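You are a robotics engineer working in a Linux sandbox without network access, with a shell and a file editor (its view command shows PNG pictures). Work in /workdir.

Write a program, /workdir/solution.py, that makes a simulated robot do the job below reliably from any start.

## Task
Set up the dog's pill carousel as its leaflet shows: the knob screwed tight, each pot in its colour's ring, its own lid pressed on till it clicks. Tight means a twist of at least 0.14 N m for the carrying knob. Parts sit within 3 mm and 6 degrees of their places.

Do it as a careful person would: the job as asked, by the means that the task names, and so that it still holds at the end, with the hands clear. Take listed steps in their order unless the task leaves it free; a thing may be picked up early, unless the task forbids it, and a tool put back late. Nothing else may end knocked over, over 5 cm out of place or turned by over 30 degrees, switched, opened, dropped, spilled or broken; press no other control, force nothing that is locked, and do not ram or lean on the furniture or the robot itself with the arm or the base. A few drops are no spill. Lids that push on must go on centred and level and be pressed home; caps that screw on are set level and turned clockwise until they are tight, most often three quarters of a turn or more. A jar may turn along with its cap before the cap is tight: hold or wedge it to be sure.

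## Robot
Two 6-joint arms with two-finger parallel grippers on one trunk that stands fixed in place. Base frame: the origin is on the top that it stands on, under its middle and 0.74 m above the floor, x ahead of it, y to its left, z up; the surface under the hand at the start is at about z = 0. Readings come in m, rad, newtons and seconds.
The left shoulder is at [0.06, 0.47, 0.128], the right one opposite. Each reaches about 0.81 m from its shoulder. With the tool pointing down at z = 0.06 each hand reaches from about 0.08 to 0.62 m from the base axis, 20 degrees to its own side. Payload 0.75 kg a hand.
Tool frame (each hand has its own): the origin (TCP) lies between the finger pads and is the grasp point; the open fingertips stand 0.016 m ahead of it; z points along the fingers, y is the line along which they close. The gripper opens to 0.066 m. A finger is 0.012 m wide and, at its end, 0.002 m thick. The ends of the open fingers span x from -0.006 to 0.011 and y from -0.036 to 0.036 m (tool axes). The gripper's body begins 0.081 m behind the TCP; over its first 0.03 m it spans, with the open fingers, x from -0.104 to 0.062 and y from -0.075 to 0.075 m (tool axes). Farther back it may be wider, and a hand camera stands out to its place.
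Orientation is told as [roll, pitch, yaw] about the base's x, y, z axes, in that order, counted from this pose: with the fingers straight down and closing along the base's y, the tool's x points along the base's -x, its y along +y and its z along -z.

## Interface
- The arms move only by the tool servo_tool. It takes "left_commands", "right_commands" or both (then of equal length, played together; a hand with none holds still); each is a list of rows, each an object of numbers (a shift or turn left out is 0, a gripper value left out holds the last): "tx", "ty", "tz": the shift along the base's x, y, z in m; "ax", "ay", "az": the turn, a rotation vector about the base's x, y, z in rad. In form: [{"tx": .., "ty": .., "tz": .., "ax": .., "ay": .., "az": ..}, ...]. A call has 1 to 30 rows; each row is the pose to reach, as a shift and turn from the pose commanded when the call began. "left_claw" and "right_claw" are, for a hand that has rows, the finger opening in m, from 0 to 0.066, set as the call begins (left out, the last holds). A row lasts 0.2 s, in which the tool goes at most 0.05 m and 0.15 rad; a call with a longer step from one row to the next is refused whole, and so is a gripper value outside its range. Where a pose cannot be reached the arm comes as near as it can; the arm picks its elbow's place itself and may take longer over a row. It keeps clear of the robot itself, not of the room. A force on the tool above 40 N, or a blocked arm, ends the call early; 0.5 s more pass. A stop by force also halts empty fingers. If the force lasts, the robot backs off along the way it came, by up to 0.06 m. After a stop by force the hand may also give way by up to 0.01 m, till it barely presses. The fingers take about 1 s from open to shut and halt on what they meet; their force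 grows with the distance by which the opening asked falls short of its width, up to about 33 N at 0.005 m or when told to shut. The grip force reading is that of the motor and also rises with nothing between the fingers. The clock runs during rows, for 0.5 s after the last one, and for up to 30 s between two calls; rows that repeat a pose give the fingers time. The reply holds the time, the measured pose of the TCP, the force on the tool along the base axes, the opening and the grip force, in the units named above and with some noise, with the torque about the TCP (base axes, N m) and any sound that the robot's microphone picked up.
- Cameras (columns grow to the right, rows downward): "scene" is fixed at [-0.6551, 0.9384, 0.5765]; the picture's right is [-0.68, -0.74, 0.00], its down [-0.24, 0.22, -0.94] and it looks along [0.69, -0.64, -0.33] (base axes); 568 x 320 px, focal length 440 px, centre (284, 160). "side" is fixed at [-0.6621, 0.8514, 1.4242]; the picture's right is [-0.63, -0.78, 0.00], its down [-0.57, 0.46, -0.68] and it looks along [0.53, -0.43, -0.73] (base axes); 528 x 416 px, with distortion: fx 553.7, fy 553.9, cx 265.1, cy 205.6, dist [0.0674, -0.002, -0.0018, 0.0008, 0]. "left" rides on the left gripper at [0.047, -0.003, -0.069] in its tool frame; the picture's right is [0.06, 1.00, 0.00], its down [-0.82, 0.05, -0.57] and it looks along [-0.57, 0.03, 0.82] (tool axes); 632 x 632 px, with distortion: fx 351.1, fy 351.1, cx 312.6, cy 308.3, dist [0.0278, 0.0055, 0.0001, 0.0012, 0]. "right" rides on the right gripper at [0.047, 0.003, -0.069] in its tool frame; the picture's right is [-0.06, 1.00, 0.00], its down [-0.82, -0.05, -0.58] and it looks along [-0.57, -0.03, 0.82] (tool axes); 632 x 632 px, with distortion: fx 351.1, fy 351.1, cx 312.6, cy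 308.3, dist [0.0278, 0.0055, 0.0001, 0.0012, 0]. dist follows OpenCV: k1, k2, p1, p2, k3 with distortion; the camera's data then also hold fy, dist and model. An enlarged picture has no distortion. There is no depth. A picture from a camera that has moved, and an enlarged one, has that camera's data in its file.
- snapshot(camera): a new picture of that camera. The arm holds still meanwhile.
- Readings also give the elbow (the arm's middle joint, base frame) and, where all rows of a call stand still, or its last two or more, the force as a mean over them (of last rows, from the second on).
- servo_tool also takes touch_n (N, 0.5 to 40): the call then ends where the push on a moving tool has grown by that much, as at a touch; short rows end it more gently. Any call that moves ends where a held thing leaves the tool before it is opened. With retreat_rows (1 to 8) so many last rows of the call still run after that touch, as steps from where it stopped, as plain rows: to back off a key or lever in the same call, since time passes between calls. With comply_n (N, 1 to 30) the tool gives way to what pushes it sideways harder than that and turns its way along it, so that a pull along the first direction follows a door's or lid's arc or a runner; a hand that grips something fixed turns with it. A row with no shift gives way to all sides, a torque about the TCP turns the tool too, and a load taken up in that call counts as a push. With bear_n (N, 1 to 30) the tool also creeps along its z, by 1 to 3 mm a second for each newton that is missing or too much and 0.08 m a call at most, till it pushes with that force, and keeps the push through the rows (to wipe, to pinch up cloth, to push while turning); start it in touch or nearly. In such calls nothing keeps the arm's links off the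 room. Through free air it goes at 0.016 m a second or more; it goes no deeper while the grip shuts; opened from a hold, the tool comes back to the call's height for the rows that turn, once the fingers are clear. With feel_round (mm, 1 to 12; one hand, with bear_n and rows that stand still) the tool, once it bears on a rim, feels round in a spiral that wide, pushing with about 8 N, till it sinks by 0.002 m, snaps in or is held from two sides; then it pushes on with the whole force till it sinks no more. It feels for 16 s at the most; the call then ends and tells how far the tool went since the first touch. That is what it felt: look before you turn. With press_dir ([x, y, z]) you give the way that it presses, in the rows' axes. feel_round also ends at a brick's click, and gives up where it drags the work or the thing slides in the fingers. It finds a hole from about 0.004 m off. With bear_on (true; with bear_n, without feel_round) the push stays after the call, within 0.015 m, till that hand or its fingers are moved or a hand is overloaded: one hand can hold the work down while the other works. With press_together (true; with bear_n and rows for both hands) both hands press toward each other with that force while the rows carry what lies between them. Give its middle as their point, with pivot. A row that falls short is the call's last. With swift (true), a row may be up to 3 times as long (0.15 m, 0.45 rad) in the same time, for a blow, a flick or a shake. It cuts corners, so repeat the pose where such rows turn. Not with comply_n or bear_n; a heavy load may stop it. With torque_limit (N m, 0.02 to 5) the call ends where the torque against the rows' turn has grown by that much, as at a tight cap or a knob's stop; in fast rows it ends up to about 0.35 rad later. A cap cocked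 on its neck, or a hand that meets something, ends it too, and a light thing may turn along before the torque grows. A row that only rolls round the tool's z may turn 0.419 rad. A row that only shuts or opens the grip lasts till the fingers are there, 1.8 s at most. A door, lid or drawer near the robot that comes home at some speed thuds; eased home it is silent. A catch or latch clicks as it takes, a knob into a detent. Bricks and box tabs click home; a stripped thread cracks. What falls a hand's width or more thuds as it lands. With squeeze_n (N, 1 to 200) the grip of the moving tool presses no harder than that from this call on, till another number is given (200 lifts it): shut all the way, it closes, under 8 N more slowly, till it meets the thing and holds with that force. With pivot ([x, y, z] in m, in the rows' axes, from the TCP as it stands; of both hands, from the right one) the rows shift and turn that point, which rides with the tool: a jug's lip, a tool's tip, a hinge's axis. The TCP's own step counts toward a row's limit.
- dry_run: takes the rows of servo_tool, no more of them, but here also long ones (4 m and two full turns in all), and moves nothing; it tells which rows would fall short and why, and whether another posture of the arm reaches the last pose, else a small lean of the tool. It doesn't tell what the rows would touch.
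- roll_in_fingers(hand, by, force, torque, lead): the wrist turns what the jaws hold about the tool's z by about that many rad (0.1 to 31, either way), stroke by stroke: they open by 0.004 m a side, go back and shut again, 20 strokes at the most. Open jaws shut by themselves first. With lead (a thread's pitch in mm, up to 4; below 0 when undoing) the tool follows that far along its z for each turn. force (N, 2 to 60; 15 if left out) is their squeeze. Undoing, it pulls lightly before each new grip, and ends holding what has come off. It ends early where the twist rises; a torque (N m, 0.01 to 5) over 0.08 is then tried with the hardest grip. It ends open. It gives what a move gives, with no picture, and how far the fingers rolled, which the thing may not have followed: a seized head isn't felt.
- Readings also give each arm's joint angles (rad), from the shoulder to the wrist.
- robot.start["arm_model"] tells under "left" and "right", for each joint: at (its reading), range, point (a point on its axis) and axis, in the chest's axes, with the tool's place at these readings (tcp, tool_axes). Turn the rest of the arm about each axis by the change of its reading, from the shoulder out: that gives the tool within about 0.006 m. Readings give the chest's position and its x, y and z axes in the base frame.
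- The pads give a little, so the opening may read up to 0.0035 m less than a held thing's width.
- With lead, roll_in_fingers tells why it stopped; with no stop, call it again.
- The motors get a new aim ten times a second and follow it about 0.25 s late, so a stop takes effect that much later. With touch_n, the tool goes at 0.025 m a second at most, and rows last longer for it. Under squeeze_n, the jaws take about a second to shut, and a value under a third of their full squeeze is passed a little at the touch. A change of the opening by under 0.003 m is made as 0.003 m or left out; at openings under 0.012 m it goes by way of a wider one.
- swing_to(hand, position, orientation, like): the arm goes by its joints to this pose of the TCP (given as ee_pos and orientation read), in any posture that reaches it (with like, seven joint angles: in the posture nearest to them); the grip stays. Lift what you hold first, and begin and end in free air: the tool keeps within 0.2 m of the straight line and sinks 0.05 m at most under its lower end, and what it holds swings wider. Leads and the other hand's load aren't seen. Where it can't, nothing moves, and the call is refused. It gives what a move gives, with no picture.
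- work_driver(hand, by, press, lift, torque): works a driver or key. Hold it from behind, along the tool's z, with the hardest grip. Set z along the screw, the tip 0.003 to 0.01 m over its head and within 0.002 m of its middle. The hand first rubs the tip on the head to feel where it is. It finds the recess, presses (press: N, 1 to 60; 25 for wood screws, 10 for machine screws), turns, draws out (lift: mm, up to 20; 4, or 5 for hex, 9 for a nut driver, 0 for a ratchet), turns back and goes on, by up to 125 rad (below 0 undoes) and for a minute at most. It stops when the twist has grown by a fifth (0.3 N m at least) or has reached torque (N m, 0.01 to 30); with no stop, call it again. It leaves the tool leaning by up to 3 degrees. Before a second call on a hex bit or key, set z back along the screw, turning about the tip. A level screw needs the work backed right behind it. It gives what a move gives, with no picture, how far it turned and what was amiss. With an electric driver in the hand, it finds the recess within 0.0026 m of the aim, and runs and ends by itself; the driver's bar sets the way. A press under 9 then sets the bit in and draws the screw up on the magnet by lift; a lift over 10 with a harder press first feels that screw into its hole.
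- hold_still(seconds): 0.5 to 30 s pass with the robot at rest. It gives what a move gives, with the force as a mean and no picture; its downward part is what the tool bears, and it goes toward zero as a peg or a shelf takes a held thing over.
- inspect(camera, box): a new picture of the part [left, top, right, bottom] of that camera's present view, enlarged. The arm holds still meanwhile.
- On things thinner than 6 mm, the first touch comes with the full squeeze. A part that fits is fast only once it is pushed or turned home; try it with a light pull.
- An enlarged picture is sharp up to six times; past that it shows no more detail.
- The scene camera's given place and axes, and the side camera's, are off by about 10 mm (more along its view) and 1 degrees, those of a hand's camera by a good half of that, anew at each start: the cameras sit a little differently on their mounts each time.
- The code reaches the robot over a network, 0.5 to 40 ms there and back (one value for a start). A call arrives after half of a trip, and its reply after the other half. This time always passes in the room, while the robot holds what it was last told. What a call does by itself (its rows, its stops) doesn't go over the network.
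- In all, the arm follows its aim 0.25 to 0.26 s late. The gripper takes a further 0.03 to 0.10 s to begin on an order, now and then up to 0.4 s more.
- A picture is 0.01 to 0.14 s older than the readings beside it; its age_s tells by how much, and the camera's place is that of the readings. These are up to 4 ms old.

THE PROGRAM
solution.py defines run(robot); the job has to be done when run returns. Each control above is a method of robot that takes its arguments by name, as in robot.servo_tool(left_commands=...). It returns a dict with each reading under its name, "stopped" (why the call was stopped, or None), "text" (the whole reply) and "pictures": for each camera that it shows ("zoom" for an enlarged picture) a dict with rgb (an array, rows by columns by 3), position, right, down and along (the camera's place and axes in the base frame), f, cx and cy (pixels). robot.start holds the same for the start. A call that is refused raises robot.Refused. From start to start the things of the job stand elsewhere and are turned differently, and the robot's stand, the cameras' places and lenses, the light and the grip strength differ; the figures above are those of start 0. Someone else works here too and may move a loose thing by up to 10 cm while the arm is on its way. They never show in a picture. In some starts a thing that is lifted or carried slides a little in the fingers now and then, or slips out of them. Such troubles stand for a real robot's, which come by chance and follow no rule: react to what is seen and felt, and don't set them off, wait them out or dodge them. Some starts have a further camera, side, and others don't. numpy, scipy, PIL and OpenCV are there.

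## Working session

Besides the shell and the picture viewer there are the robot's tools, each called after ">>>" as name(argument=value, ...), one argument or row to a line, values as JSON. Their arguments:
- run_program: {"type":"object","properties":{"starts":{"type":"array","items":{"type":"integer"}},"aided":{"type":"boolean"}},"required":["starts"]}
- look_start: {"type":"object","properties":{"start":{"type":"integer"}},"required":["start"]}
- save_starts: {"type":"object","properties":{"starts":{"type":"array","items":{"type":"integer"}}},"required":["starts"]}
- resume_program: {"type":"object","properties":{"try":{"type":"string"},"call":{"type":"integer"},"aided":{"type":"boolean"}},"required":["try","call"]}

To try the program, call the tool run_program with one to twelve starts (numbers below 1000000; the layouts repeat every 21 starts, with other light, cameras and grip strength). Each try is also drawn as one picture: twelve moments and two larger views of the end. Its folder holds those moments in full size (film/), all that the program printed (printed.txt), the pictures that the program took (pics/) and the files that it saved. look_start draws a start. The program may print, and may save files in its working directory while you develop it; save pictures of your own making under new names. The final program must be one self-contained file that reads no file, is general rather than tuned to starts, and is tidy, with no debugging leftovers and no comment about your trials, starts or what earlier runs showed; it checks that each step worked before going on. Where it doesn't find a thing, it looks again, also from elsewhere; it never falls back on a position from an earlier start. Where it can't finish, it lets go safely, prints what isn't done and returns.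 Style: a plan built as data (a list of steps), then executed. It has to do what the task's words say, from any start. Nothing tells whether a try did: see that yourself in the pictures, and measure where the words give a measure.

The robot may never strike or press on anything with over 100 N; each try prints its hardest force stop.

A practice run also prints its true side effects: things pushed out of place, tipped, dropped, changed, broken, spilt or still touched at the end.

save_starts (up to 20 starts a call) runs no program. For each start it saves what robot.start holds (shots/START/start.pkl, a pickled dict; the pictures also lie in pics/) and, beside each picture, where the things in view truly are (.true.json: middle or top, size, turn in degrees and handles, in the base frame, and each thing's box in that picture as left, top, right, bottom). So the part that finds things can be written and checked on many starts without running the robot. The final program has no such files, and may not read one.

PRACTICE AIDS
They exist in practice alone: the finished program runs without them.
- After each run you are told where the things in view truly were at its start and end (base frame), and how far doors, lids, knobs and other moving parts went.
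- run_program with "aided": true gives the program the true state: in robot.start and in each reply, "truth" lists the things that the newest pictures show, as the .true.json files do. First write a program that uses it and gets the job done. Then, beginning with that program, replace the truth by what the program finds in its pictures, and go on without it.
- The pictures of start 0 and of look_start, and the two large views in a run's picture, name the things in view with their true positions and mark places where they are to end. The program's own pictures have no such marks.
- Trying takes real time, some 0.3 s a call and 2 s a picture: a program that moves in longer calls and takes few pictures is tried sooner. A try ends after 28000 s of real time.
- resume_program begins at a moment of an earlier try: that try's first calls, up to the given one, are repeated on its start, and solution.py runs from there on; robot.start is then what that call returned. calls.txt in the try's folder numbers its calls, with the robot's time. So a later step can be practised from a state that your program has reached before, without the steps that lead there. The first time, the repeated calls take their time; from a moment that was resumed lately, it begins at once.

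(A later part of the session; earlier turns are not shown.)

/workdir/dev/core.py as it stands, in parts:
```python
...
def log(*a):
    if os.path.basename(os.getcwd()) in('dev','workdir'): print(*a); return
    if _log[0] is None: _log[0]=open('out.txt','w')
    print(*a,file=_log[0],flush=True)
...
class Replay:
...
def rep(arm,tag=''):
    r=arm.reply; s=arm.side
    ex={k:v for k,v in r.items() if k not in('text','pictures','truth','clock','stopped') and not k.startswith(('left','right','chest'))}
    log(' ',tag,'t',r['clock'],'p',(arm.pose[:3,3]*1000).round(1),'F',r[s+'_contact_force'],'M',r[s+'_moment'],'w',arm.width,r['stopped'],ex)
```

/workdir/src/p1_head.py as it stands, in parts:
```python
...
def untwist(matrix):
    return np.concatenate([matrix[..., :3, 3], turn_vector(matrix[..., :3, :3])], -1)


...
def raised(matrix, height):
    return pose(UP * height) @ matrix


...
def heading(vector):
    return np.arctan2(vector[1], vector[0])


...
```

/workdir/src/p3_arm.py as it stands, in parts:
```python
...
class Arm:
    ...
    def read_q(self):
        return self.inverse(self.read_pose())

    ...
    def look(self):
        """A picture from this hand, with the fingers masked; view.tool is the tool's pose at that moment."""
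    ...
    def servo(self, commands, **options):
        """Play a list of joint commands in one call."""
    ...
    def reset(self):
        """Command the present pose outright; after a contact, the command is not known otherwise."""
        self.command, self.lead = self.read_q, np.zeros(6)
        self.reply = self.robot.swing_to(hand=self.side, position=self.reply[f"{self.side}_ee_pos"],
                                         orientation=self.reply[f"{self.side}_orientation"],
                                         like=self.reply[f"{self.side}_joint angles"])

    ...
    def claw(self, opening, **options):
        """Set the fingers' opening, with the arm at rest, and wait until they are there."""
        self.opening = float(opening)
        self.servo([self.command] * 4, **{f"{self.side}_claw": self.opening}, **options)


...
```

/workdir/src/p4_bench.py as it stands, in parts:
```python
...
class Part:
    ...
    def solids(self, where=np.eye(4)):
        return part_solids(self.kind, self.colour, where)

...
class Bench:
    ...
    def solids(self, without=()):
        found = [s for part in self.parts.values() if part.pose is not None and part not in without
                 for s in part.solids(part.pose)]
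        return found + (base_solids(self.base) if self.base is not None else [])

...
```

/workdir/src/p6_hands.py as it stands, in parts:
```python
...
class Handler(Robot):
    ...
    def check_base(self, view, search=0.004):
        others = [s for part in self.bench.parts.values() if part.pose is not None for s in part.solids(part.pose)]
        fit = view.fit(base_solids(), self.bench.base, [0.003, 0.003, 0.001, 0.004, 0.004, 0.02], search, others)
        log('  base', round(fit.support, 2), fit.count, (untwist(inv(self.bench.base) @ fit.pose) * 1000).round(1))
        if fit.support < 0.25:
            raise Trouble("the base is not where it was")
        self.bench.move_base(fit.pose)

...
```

View /workdir/dev/t.png

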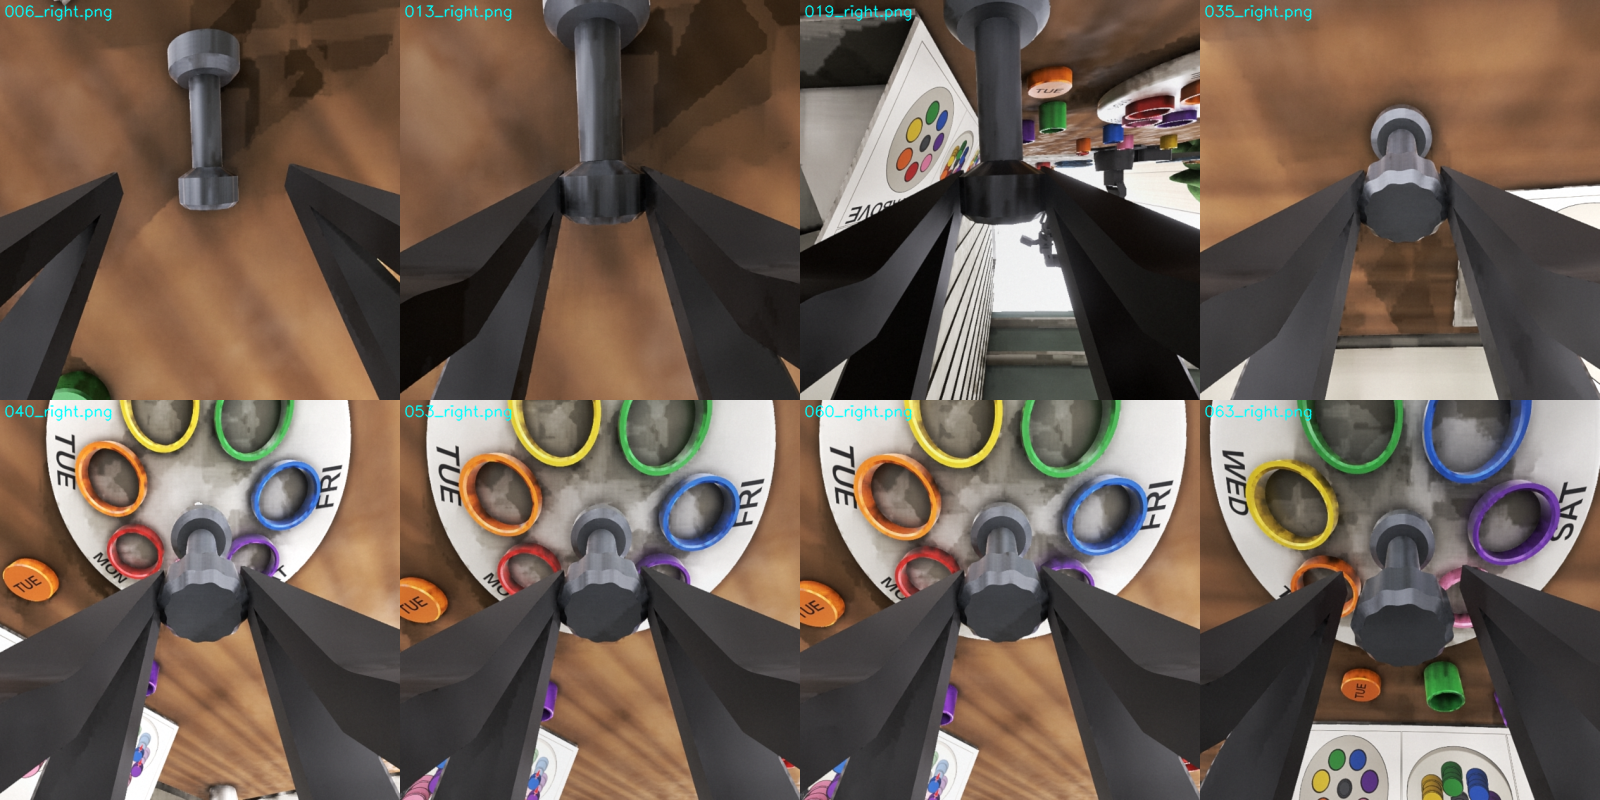

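```bash
cd /workdir; cat >> dev/core.py <<'E'
def resumed(robot,n,cls):
    """rebuild the controller at a resumed moment"""
    now=robot.start; R=cls(Replay(n)); 
    for a in R.arms: a.robot=robot; a.reply=now; a.command=a.read_q; a.calibrated=True
    return R
E
cat > solution.py <<'E'
import sys; sys.path.insert(0,'/workdir/dev')
from core import *
def run(robot):
    R=resumed(robot,0,Handler); arm=R.arms[1]
    R.bench,arm.errors,arm.in_hand=pickle.load(open('/workdir/dev/knob_state.pkl','rb')); B=R.bench; part=B.parts['knob','grey']
    arm.reset(); rep(arm,'reset')
    def rel():
        v=arm.look(); R.check_base(v); g=B.base@part.seat
        f=v.fit(part.solids(),raised(g,z[0]),[.001,.001,.003,.01,.01,1e-4],.003,B.solids([part])); d=untwist(inv(g)@f.pose); z[0]=d[2]
        log('  knob',round(f.support,2),(d*1000).round(1),'base yaw',round(heading(B.base[:3,0]),3),'q5',arm.q[5].round(2))
    z=[.0075]
    def roll(to,**kw):
        q=arm.command.copy(); n=int(abs(to-q[5])/.25)+1; rows=np.tile(q,(n+1,1)); rows[:n,5]=np.linspace(q[5],to,n+1)[1:]; rows[n,5]=to
        arm.servo(list(rows),**kw); rep(arm,f'roll {to:.1f} lag {to-arm.read_q[5]:.3f}')
    rel()
    for k in range(7):
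        for to in(0.5,1.5,2.5) if k==0 else (-1.2,0,1.2,2.5):
            roll(to,torque_limit=.25)
            if arm.reply['stopped']: break
        rel()
        if arm.reply['stopped']: break
        arm.claw(.046); roll(-2.5); rel(); arm.claw(0); rep(arm,'shut')
E
```

```text
(no output)
```

>>> resume_program(
  try="014_start0",
  call=47,
)

```text
start 0: the program ran to its end; ended at 168 s after 64 calls; force stops 0; side effects: pill handle is still touched; picture: runs/015_start0/film.png
truly, at the start (base frame, m): pill carousel base middle [0.252, -0.151, 0.016], turned -93.0 degrees; day pot middle [0.236, 0.285, 0.017], turned 14.0 degrees; day pot middle [0.263, 0.2, 0.017], turned -167.0 degrees; day pot middle [0.032, 0.223, 0.017], turned 60.0 degrees; day pot middle [0.407, -0.103, 0.017], turned -164.0 degrees; day pot middle [0.259, 0.044, 0.017], turned 150.0 degrees; day pot middle [0.438, -0.019, 0.017], turned -23.0 degrees; day pot middle [0.164, 0.183, 0.017], turned 11.0 degrees; day lid middle [0.181, -0.355, 0.006], turned 73.0 degrees; day lid middle [0.427, -0.189, 0.006], turned 170.0 degrees; day lid middle [0.06, -0.212, 0.006], turned -166.0 degrees; day lid middle [0.373, -0.481, 0.006], turned 68.0 degrees; day lid middle [0.34, -0.397, 0.006], turned 53.0 degrees; day lid middle [0.204, -0.512, 0.006], turned -53.0 degrees; day lid middle [0.251, -0.378, 0.006], turned -178.0 degrees; carrying knob middle [0.54, -0.395, 0.017], turned -124.0 degrees
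truly, at the end (base frame, m): pill carousel base middle [0.252, -0.154, 0.016], turned -95.0 degrees; day pot middle [0.236, 0.285, 0.017], turned 14.0 degrees; day pot middle [0.263, 0.2, 0.017], turned -167.0 degrees; day pot middle [0.032, 0.223, 0.017], turned 60.0 degrees; day pot middle [0.407, -0.103, 0.017], turned -164.0 degrees; day pot middle [0.259, 0.044, 0.017], turned 150.0 degrees; day pot middle [0.438, -0.019, 0.017], turned -23.0 degrees; day pot middle [0.164, 0.183, 0.017], turned 11.0 degrees; day lid middle [0.181, -0.355, 0.006], turned 73.0 degrees; day lid middle [0.427, -0.189, 0.006], turned 170.0 degrees; day lid middle [0.06, -0.212, 0.006], turned -166.0 degrees; day lid middle [0.373, -0.481, 0.006], turned 68.0 degrees; day lid middle [0.34, -0.397, 0.006], turned 53.0 degrees; day lid middle [0.204, -0.512, 0.006], turned -53.0 degrees; day lid middle [0.251, -0.378, 0.006], turned -178.0 degrees; carrying knob middle [0.252, -0.154, 0.061], turned -83.0 degrees
```

```bash
cd /workdir; cat runs/015*/out.txt | grep -v '^  base' | cut -c1-250
```

```text
  reset t 60.2 p [ 250.6 -149.7  103.3] F [-0.7, -0.4, 7.7] M [0.13, 0.06, 0.04] w 0.0297 None {}
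  knob 0.46 [-0.6  0.3  7.1  2.1  1.7 -0. ] base yaw -1.617 q5 0.04
  roll 0.5 lag 0.009 t 61.5 p [ 250.8 -149.9  103.3] F [0.3, -2.5, 7.6] M [0.31, 0.07, 0.07] w 0.0297 None {}
  roll 1.5 lag 0.007 t 63.2 p [ 251.1 -150.9  102.8] F [0.5, -0.4, 9.2] M [0.13, 0.01, 0.05] w 0.0297 None {}
  roll 2.5 lag 0.010 t 64.9 p [ 250.4 -151.2  102.4] F [-1.6, -2.7, 10.4] M [0.03, -0.03, 0.09] w 0.0297 None {}
  knob 0.47 [ 0.1 -0.   6.8 -3.3 -0.4 -0. ] base yaw -1.619 q5 2.47
  roll -2.5 lag 0.002 t 71.9 p [ 249.7 -152.    98.7] F [-0.6, -0.7, -0.3] M [0.01, -0.08, -0.03] w 0.0457 None {}
  knob 0.64 [ 0.  -0.3  6.7  3.3  0.2 -0. ] base yaw -1.618 q5 -2.53
  shut t 73.8 p [ 249.3 -150.6   98.6] F [1.6, 2.4, 1.7] M [0.02, 0.06, 0.06] w 0.029 None {}
  roll -1.2 lag 0.011 t 75.7 p [ 249.6 -150.    98.4] F [1.8, 2.8, -0.6] M [0.0, 0.16, 0.09] w 0.029 None {}
  roll 0.0 lag 0.014 t 77.4 p [ 250.3 -150.4   98.1] F [1.6, 1.0, 0.6] M [0.21, 0.25, 0.11] w 0.029 None {}
  roll 1.2 lag 0.008 t 79.1 p [ 250.7 -150.9   98. ] F [0.4, -0.1, -0.5] M [0.5, -0.13, 0.12] w 0.029 None {}
  roll 2.5 lag 0.011 t 81.0 p [ 250.2 -151.3   97.8] F [0.8, 0.4, 2.3] M [0.09, 0.12, 0.08] w 0.029 None {}
  knob 0.49 [ 0.   0.   6.   0.7  0.9 -0. ] base yaw -1.622 q5 2.47
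  roll -2.5 lag -0.008 t 87.6 p [ 250.4 -152.8   97.6] F [0.5, 0.8, -0.2] M [0.01, 0.05, -0.08] w 0.046 None {}
  knob 0.58 [ 0.1 -0.5  5.7 -0.   1.9 -0. ] base yaw -1.622 q5 -2.52
  shut t 89.5 p [ 249.7 -151.3   97.4] F [0.2, 1.8, 0.6] M [0.01, 0.0, -0.06] w 0.0295 None {}
  roll -1.2 lag 0.007 t 91.4 p [ 249.5 -150.4   97.3] F [1.4, 1.6, -0.5] M [0.23, -0.07, 0.02] w 0.0295 None {}
  roll 0.0 lag 0.012 t 93.1 p [ 250.4 -150.5   96.9] F [1.5, 0.6, -0.1] M [0.3, 0.14, 0.11] w 0.0295 None {}
  roll 1.2 lag 0.008 t 94.8 p [ 250.5 -151.3   96.8] F [1.2, -1.1, -0.1] M [0.63, -0.13, 0.1] w 0.0297 None {}
  roll 2.5 lag 0.007 t 96.7 p [ 249.8 -151.7   96.5] F [1.9, 0.1, 0.1] M [0.11, 0.19, 0.06] w 0.0297 None {}
  knob 0.51 [ 0.1 -0.   5.1 -0.5  0.4 -0. ] base yaw -1.626 q5 2.47
  roll -2.5 lag -0.005 t 103.3 p [ 249.5 -152.7   96.6] F [1.0, 0.5, 0.6] M [0.0, 0.03, -0.08] w 0.0457 None {}
  knob 0.66 [ 0.1 -0.3  4.7  3.4  0.1 -0. ] base yaw -1.627 q5 -2.52
  shut t 105.1 p [ 248.7 -151.8   96.5] F [-0.1, 0.1, -0.6] M [0.08, 0.03, 0.01] w 0.029 None {}
  roll -1.2 lag 0.009 t 107.0 p [ 248.8 -150.8   96.4] F [2.1, 2.9, -0.4] M [-0.03, 0.23, 0.08] w 0.029 None {}
  roll 0.0 lag 0.007 t 108.8 p [ 250.6 -151.6   96.4] F [3.2, 0.9, 0.0] M [0.18, 0.39, 0.1] w 0.029 None {}
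  roll 1.2 lag 0.004 t 110.5 p [ 251.5 -152.8   96.4] F [1.1, -0.7, -0.1] M [0.45, -0.02, 0.1] w 0.029 None {}
  roll 2.5 lag 0.007 t 112.4 p [ 250.4 -153.9   96.2] F [0.7, -0.2, 0.7] M [0.04, 0.29, 0.1] w 0.029 None {}
  knob 0.48 [0.1 0.1 3.7 2.7 3.1 0. ] base yaw -1.644 q5 2.47
  roll -2.5 lag -0.001 t 118.9 p [ 250.6 -152.8   96. ] F [0.6, -0.2, 0.1] M [-0.02, 0.02, -0.06] w 0.046 None {}
  knob 0.64 [ 0.  -0.5  3.7 -0.4  0.6  0. ] base yaw -1.644 q5 -2.52
  shut t 120.8 p [ 250.2 -152.7   96.1] F [0.9, 0.6, 0.1] M [0.02, -0.09, -0.06] w 0.0297 None {}
  roll -1.2 lag 0.004 t 122.8 p [ 250.2 -152.7   95.8] F [1.5, -1.0, 0.1] M [0.2, -0.07, 0.09] w 0.0295 None {}
  roll 0.0 lag 0.007 t 124.5 p [ 250.  -152.8   95.8] F [2.0, 0.0, 0.0] M [0.21, 0.23, 0.12] w 0.0295 None {}
  roll 1.2 lag 0.013 t 126.2 p [ 249.8 -152.8   95.7] F [1.3, -0.3, 0.1] M [0.52, -0.03, 0.11] w 0.0297 None {}
  roll 2.5 lag 0.007 t 128.1 p [ 249.7 -153.2   95.2] F [2.0, 0.8, -0.3] M [-0.03, 0.33, 0.08] w 0.0297 None {}
  knob 0.53 [ 0.4  0.1  2.7  0.7  1.7 -0. ] base yaw -1.65 q5 2.47
  roll -2.5 lag -0.012 t 134.7 p [ 249.9 -153.3   95.8] F [-1.1, -0.5, -1.1] M [0.02, -0.03, -0.06] w 0.0457 None {}
  knob 0.71 [ 0.1 -0.4  2.5  3.4  1.9  0. ] base yaw -1.65 q5 -2.51
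  shut t 136.6 p [ 250.1 -153.2   95.6] F [-0.1, 1.1, 0.3] M [0.03, -0.13, -0.05] w 0.029 None {}
  roll -1.2 lag 0.006 t 138.4 p [ 250.  -153.3   95.4] F [0.7, 0.0, -0.4] M [0.1, 0.07, 0.09] w 0.029 None {}
  roll 0.0 lag 0.005 t 140.2 p [ 249.7 -153.4   95.4] F [0.7, -1.3, 0.7] M [0.22, 0.32, 0.08] w 0.029 None {}
  roll 1.2 lag 0.012 t 141.9 p [ 249.7 -153.1   95.4] F [1.0, -0.8, -0.1] M [0.29, 0.07, 0.07] w 0.029 None {}
  roll 2.5 lag 0.013 t 143.8 p [ 249.8 -153.1   95.2] F [2.1, 1.4, -0.3] M [-0.04, 0.42, 0.09] w 0.029 None {}
  knob 0.53 [-0.3 -0.   2.1  2.6  4.2  0. ] base yaw -1.65 q5 2.46
  roll -2.5 lag -0.007 t 150.3 p [ 249.6 -153.4   95.5] F [-0.1, -2.0, -0.9] M [0.04, 0.0, -0.03] w 0.046 None {}
  knob 0.6 [-0.  -0.4  1.8 -0.4  0.  -0. ] base yaw -1.65 q5 -2.52
  shut t 152.2 p [ 249.8 -153.2   95.5] F [0.0, -0.6, 0.5] M [-0.04, 0.0, -0.08] w 0.0297 None {}
  roll -1.2 lag 0.004 t 154.1 p [ 249.8 -153.1   95.3] F [1.5, 0.4, 1.1] M [0.04, 0.17, 0.07] w 0.0297 None {}
  roll 0.0 lag 0.006 t 155.8 p [ 249.9 -153.1   95.4] F [2.3, 0.1, 1.6] M [0.2, 0.38, 0.07] w 0.0297 None {}
  roll 1.2 lag 0.003 t 157.5 p [ 250.  -153.2   95.4] F [0.8, -0.4, -0.1] M [0.35, 0.08, 0.06] w 0.0297 None {}
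  roll 2.5 lag 0.007 t 159.4 p [ 249.8 -153.3   95.2] F [0.7, -0.4, -0.9] M [0.01, 0.35, 0.08] w 0.0297 None {}
  knob 0.53 [ 0.1  0.1  0.7 -0.4  4.2 -0. ] base yaw -1.65 q5 2.47
  roll -2.5 lag -0.013 t 166.2 p [ 249.8 -153.3   95.5] F [0.1, -0.4, -0.6] M [0.06, -0.05, -0.05] w 0.0457 None {}
  knob 0.68 [-0.2 -0.   0.6  6.9  5.3 -0. ] base yaw -1.65 q5 -2.51
  shut t 167.9 p [ 250.1 -153.1   95.5] F [0.3, -0.3, 0.1] M [0.09, -0.18, -0.03] w 0.029 None {}
```

```bash
cd /workdir; ls; wc -l src/*.py dev/*.py; cat src/p1_head.py
```

```text
dev
pics
runs
shots
solution.py
src
start0
  203 src/p1_head.py
  216 src/p2_vision.py
  242 src/p3_arm.py
  149 src/p4_bench.py
  142 src/p5_job.py
  132 src/p6_hands.py
   34 dev/colstat.py
   49 dev/core.py
   34 dev/fitbase0.py
   20 dev/kin0.py
   20 dev/layouts.py
   46 dev/lib0.py
   25 dev/model0.py
   21 dev/mont.py
   42 dev/parts0.py
   15 dev/poses0.py
   11 dev/show.py
   14 dev/stiff0.py
   17 dev/testcal.py
   73 dev/vis0.py
 1505 total
"""Set up a seven-day pill carousel: screw the knob on, seat the pots, press the lids on.

The arms are soft and their readings are off by several degrees, so each arm first calibrates
itself by looking at the carousel's base. Every later grasp and insertion is then steered by
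fitting the outlines of the parts, which are all solids of revolution, to the hand camera's picture.
Units are metres, radians and newtons; poses are 4 x 4 matrices.
"""
from collections import namedtuple
from dataclasses import dataclass

import cv2
import numpy as np
from scipy.optimize import least_squares
from scipy.spatial.transform import Rotation


class Trouble(Exception):
    """A step did not go as planned."""


# ------------------------------------------------------------------------------ geometry

UP = np.array([0.0, 0.0, 1.0])
FINGERS_DOWN = np.diag([-1.0, 1.0, -1.0])
inv = np.linalg.inv
norm = np.linalg.norm


def turn(vector):
    return Rotation.from_rotvec(vector).as_matrix()


def turn_vector(matrix):
    return Rotation.from_matrix(matrix).as_rotvec()


def about(axis, angle):
    """Rotation matrices about the x (0), y (1) or z (2) axis, for any array of angles."""
    i, j = (axis + 1) % 3, (axis + 2) % 3
    matrix = np.zeros(np.shape(angle) + (3, 3))
    matrix[..., axis, axis] = 1
    matrix[..., i, i] = matrix[..., j, j] = np.cos(angle)
    matrix[..., j, i] = np.sin(angle)
    matrix[..., i, j] = -np.sin(angle)
    return matrix


def pose(position=(0, 0, 0), rotation=np.eye(3)):
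    matrix = np.zeros(np.broadcast_shapes(np.shape(position)[:-1], np.shape(rotation)[:-2]) + (4, 4))
    matrix[..., :3, :3], matrix[..., :3, 3], matrix[..., 3, 3] = rotation, position, 1
    return matrix


def twist(six):
    """The pose given by a shift and a rotation vector."""
    return pose(six[:3], turn(six[3:]))


def untwist(matrix):
    return np.concatenate([matrix[..., :3, 3], turn_vector(matrix[..., :3, :3])], -1)


def placed(matrix, points):
    return points @ np.swapaxes(matrix[..., :3, :3], -1, -2) + matrix[..., None, :3, 3]


def raised(matrix, height):
    return pose(UP * height) @ matrix


def unit(vector):
    return vector / norm(vector)


def heading(vector):
    return np.arctan2(vector[1], vector[0])


def wrap(angle):
    return (angle + np.pi) % (2 * np.pi) - np.pi


def swing(start, end):
    """The shortest rotation that takes one unit vector to another."""
    return Rotation.align_vectors([end], [start])[0].as_matrix()


def tilt(matrix):
    """How far a pose's z axis is from pointing up."""
    return np.arccos(np.clip(matrix[2, 2], -1, 1))


def hand_axes(yaw, lean):
    """Tool axes with the fingers closing level; lean > 0 draws the tips back towards the camera's side."""
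    return about(2, yaw) @ about(1, lean) @ FINGERS_DOWN


# ------------------------------------------------------------------------------ the parts

COLOURS = ("red", "orange", "yellow", "green", "blue", "purple", "pink")
HUE_AND_SATURATION = {"red": (-12, 10, 0.55), "orange": (10, 35, 0.68), "yellow": (37, 70, 0.5),
                      "green": (80, 170, 0.35), "blue": (200, 243, 0.42), "purple": (248, 300, 0.35),
                      "pink": (305, 348, 0.25)}

# A part is a list of convex pieces, each a profile of (height, radius) from its underside up.
BASE_RADIUS, BASE_TOP, RING_TOP, RING_CIRCLE, STUD_TOP = 0.106, 0.02, 0.032, 0.061, 0.032
DISC = [(0.0054, 0.1047), (0.0067, BASE_RADIUS), (0.0182, BASE_RADIUS), (BASE_TOP, 0.1042)]
RING = [(BASE_TOP, 0.0218), (RING_TOP, 0.0218)]
FLUTED_HEAD = [(0.0575, 0.0076), (0.0634, 0.0158), (0.076, 0.0158), (0.0788, 0.013)]
SHAPES = {
    "pot": [[(0, 0.0174), (0.0006, 0.018), (0.033, 0.018), (0.034, 0.017)]],
    "lid": [[(0, 0.0212), (0.011, 0.0212), (0.0121, 0.0201)]],
    "knob": [[(0, 0.0178), (0.0096, 0.018), (0.0136, 0.014)], [(0.0136, 0.008), (0.0575, 0.008)], FLUTED_HEAD],
}
HEIGHT = {kind: pieces[-1][-1][0] for kind, pieces in SHAPES.items()}
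RADIUS = {kind: max(r for piece in pieces for _, r in piece) for kind, pieces in SHAPES.items()}

Solid = namedtuple("Solid", "pose profile colour")


def ring_pose(colour):
    """Where a colour's ring is on the base; the days run clockwise."""
    angle = np.pi / 2 - COLOURS.index(colour) * 2 * np.pi / len(COLOURS)
    return pose([RING_CIRCLE * np.cos(angle), RING_CIRCLE * np.sin(angle), 0])


def base_solids(where=np.eye(4)):
    return [Solid(where, DISC, "white")] + [Solid(where @ ring_pose(c), RING, c) for c in COLOURS]


def part_solids(kind, colour, where=np.eye(4)):
    return [Solid(where, profile, colour) for profile in SHAPES[kind]]


def shifted(matrix, solids):
    return [solid._replace(pose=matrix @ solid.pose) for solid in solids]


def bounds(solid):
    """Bottom, top and radius of the cylinder that encloses a solid."""
    return solid.profile[0][0], solid.profile[-1][0], max(r for _, r in solid.profile)


def rim_points(profile, count):
    angle = np.linspace(0, 2 * np.pi, count, endpoint=False)
    return np.vstack([np.c_[r * np.cos(angle), r * np.sin(angle), np.full(count, z)] for z, r in profile])


def distance_to(solid, points):
    """Signed distance of points from the cylinder that encloses a solid."""
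    bottom, top, radius = bounds(solid)
    local = (points - solid.pose[:3, 3]) @ solid.pose[:3, :3]
    out = np.hypot(local[..., 0], local[..., 1]) - radius
    beyond = np.maximum(bottom - local[..., 2], local[..., 2] - top)
    return np.hypot(np.maximum(out, 0), np.maximum(beyond, 0)) + np.minimum(np.maximum(out, beyond), 0)


def hides(solid, eye, points):
    """Which points lie behind or inside a solid's cylinder, as seen from the eye."""
    bottom, top, radius = bounds(solid)
    start = (eye - solid.pose[:3, 3]) @ solid.pose[:3, :3]
    ray = (points - eye) @ solid.pose[:3, :3] + 1e-12
    a, b = (ray[:, :2] ** 2).sum(1), ray[:, :2] @ start[:2]
    root = np.sqrt(np.maximum(b * b - a * (start[:2] @ start[:2] - radius ** 2), 0))
    ends = (np.array([[bottom], [top]]) - start[2]) / ray[:, 2]
    enter = np.maximum(np.maximum((-b - root) / a, ends.min(0)), 0)
    leave = np.minimum(np.minimum((-b + root) / a, ends.max(0)), 0.995)
    return enter < leave


# ------------------------------------------------------------------------------ the hand

OPEN = 0.066
TIP = np.array([0.0025, 0.0, 0.016])
# A finger's sections in the tool frame: z, least x, greatest x, thickness.
FINGER = [(0.016, -0.006, 0.011, 0.003), (-0.03, -0.014, 0.019, 0.02), (-0.081, -0.022, 0.027, 0.028)]
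# Boxes in the tool frame: the gripper's body, the bracket behind it, the camera and the wrist.
HAND_BOXES = [((-0.035, -0.075, -0.111), (0.04, 0.075, -0.081)), ((-0.13, -0.025, -0.15), (-0.035, 0.025, -0.092)),
              ((0.035, -0.02, -0.111), (0.062, 0.02, -0.069)), ((-0.04, -0.04, -0.22), (0.04, 0.04, -0.111))]


def finger_points(opening, side, depths=None):
    """Points on the surface of one finger (side is +1 or -1), in the tool frame."""
    z, low, high, thick = np.array(FINGER[::-1]).T
    return np.array([(x, side * (opening / 2 + y), depth)
                     for depth in (z if depths is None else depths)
                     for x in np.linspace(np.interp(depth, z, low), np.interp(depth, z, high), 3)
                     for y in (0, np.interp(depth, z, thick))])


def box_points(low, high):
    axes = [np.linspace(a, b, 2 + int((b - a) / 0.028)) for a, b in zip(low, high)]
    points = np.stack(np.meshgrid(*axes), -1).reshape(-1, 3)
    return points[(np.isclose(points, low) | np.isclose(points, high)).any(1)]


BODY_POINTS = np.vstack([box_points(*box) for box in HAND_BOXES])


def both_fingers(opening):
    depths = (0.016, 0.008, 0, -0.01, -0.02, -0.03, -0.045, -0.06)
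    return np.vstack([finger_points(opening, side, depths) for side in (1, -1)])
```

```bash
cd /workdir; cat src/p2_vision.py
```

```text
# ------------------------------------------------------------------------------ seeing

Fit = namedtuple("Fit", "pose information support count")


class View:
    """A hand camera's picture, sorted by colour, with the pose from which it was taken."""

    def __init__(self, picture):
        self.focal = np.array([picture["f"], picture.get("fy", picture["f"])], float)
        self.centre = np.array([picture["cx"], picture["cy"]], float)
        self.distortion = np.array(picture.get("dist", np.zeros(5)), float)
        self.image = cv2.GaussianBlur(picture["rgb"].astype(np.float32) / 255, (0, 0), 0.7)
        self.size = np.array(self.image.shape[1::-1])
        self.pose = camera_pose(picture)
        self.fingers = np.zeros(self.image.shape[:2], np.uint8)
        hue, saturation, value = cv2.split(cv2.cvtColor(self.image, cv2.COLOR_RGB2HSV))
        masks = {name: ((hue - low) % 360 < high - low) & (saturation > least) & (value > 0.1)
                 for name, (low, high, least) in HUE_AND_SATURATION.items()}
        masks["table"] = (hue > 12) & (hue < 38) & (saturation > 0.3) & ~masks["orange"]
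        masks["white"] = (saturation < 0.25) & (value > 0.3)
        masks["grey"] = (saturation < 0.3) & (value > 0.06)
        self.value = value
        self.masks = {name: mask.astype(np.uint8) for name, mask in masks.items()}

    def distort(self, local):
        """Pixels of points that are given in the camera's own frame."""
        depth = np.maximum(local[..., 2], 1e-3)
        x, y = np.clip(local[..., 0] / depth, -9, 9), np.clip(local[..., 1] / depth, -9, 9)
        k1, k2, p1, p2, k3 = self.distortion
        r2 = np.minimum(x * x + y * y, 3)
        gain = 1 + r2 * (k1 + r2 * (k2 + r2 * k3))
        bent = np.stack([x * gain + 2 * p1 * x * y + p2 * (r2 + 2 * x * x),
                         y * gain + p1 * (r2 + 2 * y * y) + 2 * p2 * x * y], -1)
        return bent * self.focal + self.centre

    def local(self, points):
        return (points - self.pose[:3, 3]) @ self.pose[:3, :3]

    def pixels(self, points):
        return self.distort(self.local(points))

    def on_plane(self, pixels, height):
        """Where the rays through the pixels meet the level plane at that height."""
        matrix = np.array([[self.focal[0], 0, self.centre[0]], [0, self.focal[1], self.centre[1]], [0, 0, 1]])
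        flat = cv2.undistortPoints(np.reshape(pixels, (-1, 1, 2)).astype(float), matrix, self.distortion)[:, 0]
        rays = np.c_[flat, np.ones(len(flat))] @ self.pose[:3, :3].T
        return self.pose[:3, 3] + rays * ((height - self.pose[2, 3]) / np.minimum(rays[:, 2:], -1e-3))

    @staticmethod
    def sample(image, pixels, outside=0):
        pixels = np.asarray(pixels, np.float32)
        flat = pixels if pixels.ndim == 3 else pixels[None]
        smooth = cv2.INTER_NEAREST if image.dtype == np.uint8 else cv2.INTER_LINEAR
        values = cv2.remap(image, flat, None, smooth, borderMode=cv2.BORDER_CONSTANT, borderValue=(outside,) * 3)
        return values if pixels.ndim == 3 else values[0]

    def shows(self, points):
        """Which points are within the picture and not behind a finger."""
        return self.sample(self.fingers, self.pixels(points), outside=1) == 0

    def shadow(self, clouds, margin=0):
        """A mask of the convex hulls of these clouds of points."""
        mask = np.zeros(self.image.shape[:2], np.uint8)
        for cloud in clouds:
            local = self.local(cloud)
            local = local[local[:, 2] > 0.004]
            if len(local) > 2:
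                cv2.fillConvexPoly(mask, cv2.convexHull(self.distort(local).round().astype(np.int32)), 1)
        return cv2.dilate(mask, round_kernel(margin)) if margin else mask

    def silhouette(self, solids, margin=0):
        return self.shadow([placed(s.pose, rim_points(s.profile, 32)) for s in solids], margin)

    def outline(self, solid):
        """Points along a solid's outline, with their outward normals in the picture."""
        points = placed(solid.pose, rim_points(solid.profile, 120))
        local = self.local(points)
        ahead = local[:, 2] > 0.01
        if ahead.sum() < 30:
            return np.zeros((0, 3)), np.zeros((0, 2))
        points, flat = points[ahead], local[ahead, :2] / local[ahead, 2:] * self.focal
        hull = cv2.convexHull(flat.astype(np.float32), returnPoints=False)[:, 0]
        hull = np.r_[hull, hull[0]]
        length = np.r_[0, np.cumsum(norm(np.diff(flat[hull], axis=0), axis=1))]
        count = int(np.clip(length[-1] / 3, 24, 600))
        along = (np.arange(count) + 0.5) * length[-1] / count
        k = np.searchsorted(length, along) - 1
        share = ((along - length[k]) / (length[k + 1] - length[k]))[:, None]
        first, second = points[hull[k]], points[hull[k + 1]]
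        tangent = self.pixels(second) - self.pixels(first)
        normal = np.c_[tangent[:, 1], -tangent[:, 0]] / np.maximum(norm(tangent, axis=1), 1e-9)[:, None]
        return first * (1 - share) + second * share, normal

    def edges(self, pixels, normals, colour, reach):
        """Along each normal, the nearest edge that has this colour on its inner side only."""
        steps = np.arange(-reach - 4, reach + 4.01, 0.5)
        lines = pixels[:, None] + normals[:, None] * steps[None, :, None]
        shade = self.sample(self.image, lines)
        slope = np.pad(norm(shade[:, 2:] - shade[:, :-2], axis=2), ((0, 0), (1, 1)))
        hidden = self.sample(self.fingers, lines, outside=1)
        i = np.arange(8, len(steps) - 8)
        good = slope[:, i] >= np.maximum.reduce([slope[:, i + k] for k in range(-4, 5)])
        good &= (slope[:, i] > 0.025) & (hidden[:, i - 4] + hidden[:, i + 6] == 0)
        inner = self.sample(self.masks[colour], lines)
        outer = self.sample(self.masks["table"], lines) if colour == "white" else 1 - inner
        differs = outer[:, i + 4] + outer[:, i + 6] == 2
        if colour == "grey":
            differs |= shade[:, i + 4, 1] > 1.3 * shade[:, i - 4, 1]
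        good &= (inner[:, i - 3] + inner[:, i - 5] > 0) & differs
        rows = np.arange(len(pixels))
        best = np.where(good, np.abs(steps[i]), np.inf).argmin(1)
        before, peak, after = (slope[rows, i[best] + k] for k in (-1, 0, 1))
        offset = steps[i[best]] + 0.25 * (before - after) / np.minimum(before - 2 * peak + after, -1e-9)
        return pixels + normals * offset[:, None], good[rows, best]

    def match(self, solids, others, reach):
        """Pair the visible outline points of the solids with edges.

        Returns the points, their normals, the edges, how many pixels off they may be, and how many were visible.
        """
        pairs, count = [(np.zeros((0, 3)), np.zeros((0, 2)), np.zeros((0, 2)), np.zeros(0))], 0
        for solid in solids:
            points, normals = self.outline(solid)
            if not len(points):
                continue
            pixels = self.pixels(points)
            seen = self.sample(self.fingers, pixels + 3 * normals, outside=1) == 0
            behind = points + (points - self.pose[:3, 3]) * 2
            for other in solids + others:
                if other is not solid and other.profile != DISC:
                    alike = other.colour == solid.colour
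                    seen &= ~hides(other, self.pose[:3, 3], behind if alike else points)
            if seen.any():
                rough = 0.0007 if solid.profile == FLUTED_HEAD else 0.00025
                leeway = max(1, rough * self.focal[0] / norm(points.mean(0) - self.pose[:3, 3]))
                edge, found = self.edges(pixels[seen], normals[seen], solid.colour, round(reach + leeway - 1))
                pairs.append((points[seen][found], normals[seen][found], edge[found], np.full(found.sum(), leeway)))
                count += seen.sum()
        return [np.concatenate(column) for column in zip(*pairs)] + [count]

    def fit(self, solids, guess, doubt, search, others=()):
        """Move a body (solids in its own frame) from the guess until its outline lies on the picture's edges.

        doubt holds the guess's standard deviations along and about the body's axes, search is how far
        away (m) edges are first looked for, and others are known solids that may hide the body.
        """
        where, weight = guess, np.asarray(doubt, float) ** -2
        first = np.clip(search * self.focal[0] / norm(self.local(guess[:3, 3])), 2, 60)
        reaches = [first] + [r for r in (40, 27, 18, 12, 8, 5, 3) if r <= first] + [2, 2]
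        for reach in reaches:
            points, normals, edges, leeway, count = self.match(shifted(where, solids), list(others), reach)
            if len(points) < 6:
                return Fit(guess, np.zeros((6, 6)), 0.0, count)
            points, scale = placed(inv(where), points), np.maximum(leeway / 2, reach / 4)
            for _ in range(5):
                local = self.local(placed(where, points))
                miss = ((self.distort(local) - edges) * normals).sum(1)
                pull = normals * self.focal
                pull = np.c_[pull, -(pull * local[:, :2]).sum(1) / local[:, 2]] / local[:, 2:]
                pull = pull @ self.pose[:3, :3].T @ where[:3, :3]
                jacobian = np.c_[pull, np.cross(points, pull)]
                weighted = jacobian.T / (4 * (scale ** 2 + miss ** 2))
                information = weighted @ jacobian
                slope = weighted @ miss + weight * untwist(inv(guess) @ where)
                where = where @ twist(-np.linalg.solve(information + np.diag(weight), slope))
        return Fit(where, information, (np.abs(miss) < leeway).sum() / count, count)

    def brightness(self, where, height, radius):
        """Brightness at the visible points of a circle round a body's axis."""
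        points = placed(where, rim_points([(height, radius)], 36))
        return self.sample(self.value, self.pixels(points))[self.shows(points)]

    def blobs(self, colour, ignore):
        """Filled outlines of the patches of a colour, leaving out what lies in the mask."""
        mask = cv2.morphologyEx(self.masks[colour] & (1 - (ignore | self.fingers)), cv2.MORPH_OPEN, round_kernel(1))
        mask = cv2.morphologyEx(mask, cv2.MORPH_CLOSE, round_kernel(2))
        for contour in cv2.findContours(mask, cv2.RETR_EXTERNAL, cv2.CHAIN_APPROX_SIMPLE)[0]:
            if cv2.contourArea(contour) > 100:
                yield cv2.drawContours(np.zeros_like(mask), [contour], 0, 1, -1)

    def search_base(self):
        """The level pose at which the pattern of seven coloured rings best matches the picture."""
        cell, pad = 0.004, 16
        xs, ys = np.arange(-0.1, 0.7, cell), np.arange(-0.5, 0.5, cell)
        pixels = self.pixels(np.stack(np.meshgrid(xs, ys, [(BASE_TOP + RING_TOP) / 2]), -1)[:, :, 0])
        spot, disc = (round_kernel(round(r / cell)).astype(np.float32) for r in (0.024, BASE_RADIUS))
        band = round_kernel(round(0.14 / cell)).astype(np.float32) - np.pad(disc, round(0.14 / cell) - len(disc) // 2)

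        def share(name, kernel):
            return cv2.filter2D(self.sample(self.masks[name], pixels).astype(np.float32), -1, kernel / kernel.sum())

        maps = {colour: np.pad(np.minimum(share(colour, spot), 0.45), pad) for colour in COLOURS}
        on_table = np.minimum(share("table", band) / 0.3, 1) * (share("table", disc) < 0.25)
        best = (-1, None)
        for yaw in np.arange(0, 2 * np.pi, 0.07):
            score = 0
            for colour, found in maps.items():
                j, i = pad + np.round(about(2, yaw) @ ring_pose(colour)[:3, 3] / cell).astype(int)[:2]
                score = score + found[i:i + len(ys), j:j + len(xs)]
            score = score * on_table
            i, j = np.unravel_index(score.argmax(), score.shape)
            if score[i, j] > best[0]:
                best = (score[i, j], pose([xs[j], ys[i], 0], about(2, yaw)))
        return best[1] if best[0] > 0.8 else None


def round_kernel(radius):
    return cv2.getStructuringElement(cv2.MORPH_ELLIPSE, (2 * radius + 1, 2 * radius + 1))


def camera_pose(picture):
    axes = np.c_[picture["right"], picture["down"], picture["along"]]
    return pose(picture["position"], Rotation.from_matrix(axes).as_matrix())
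```

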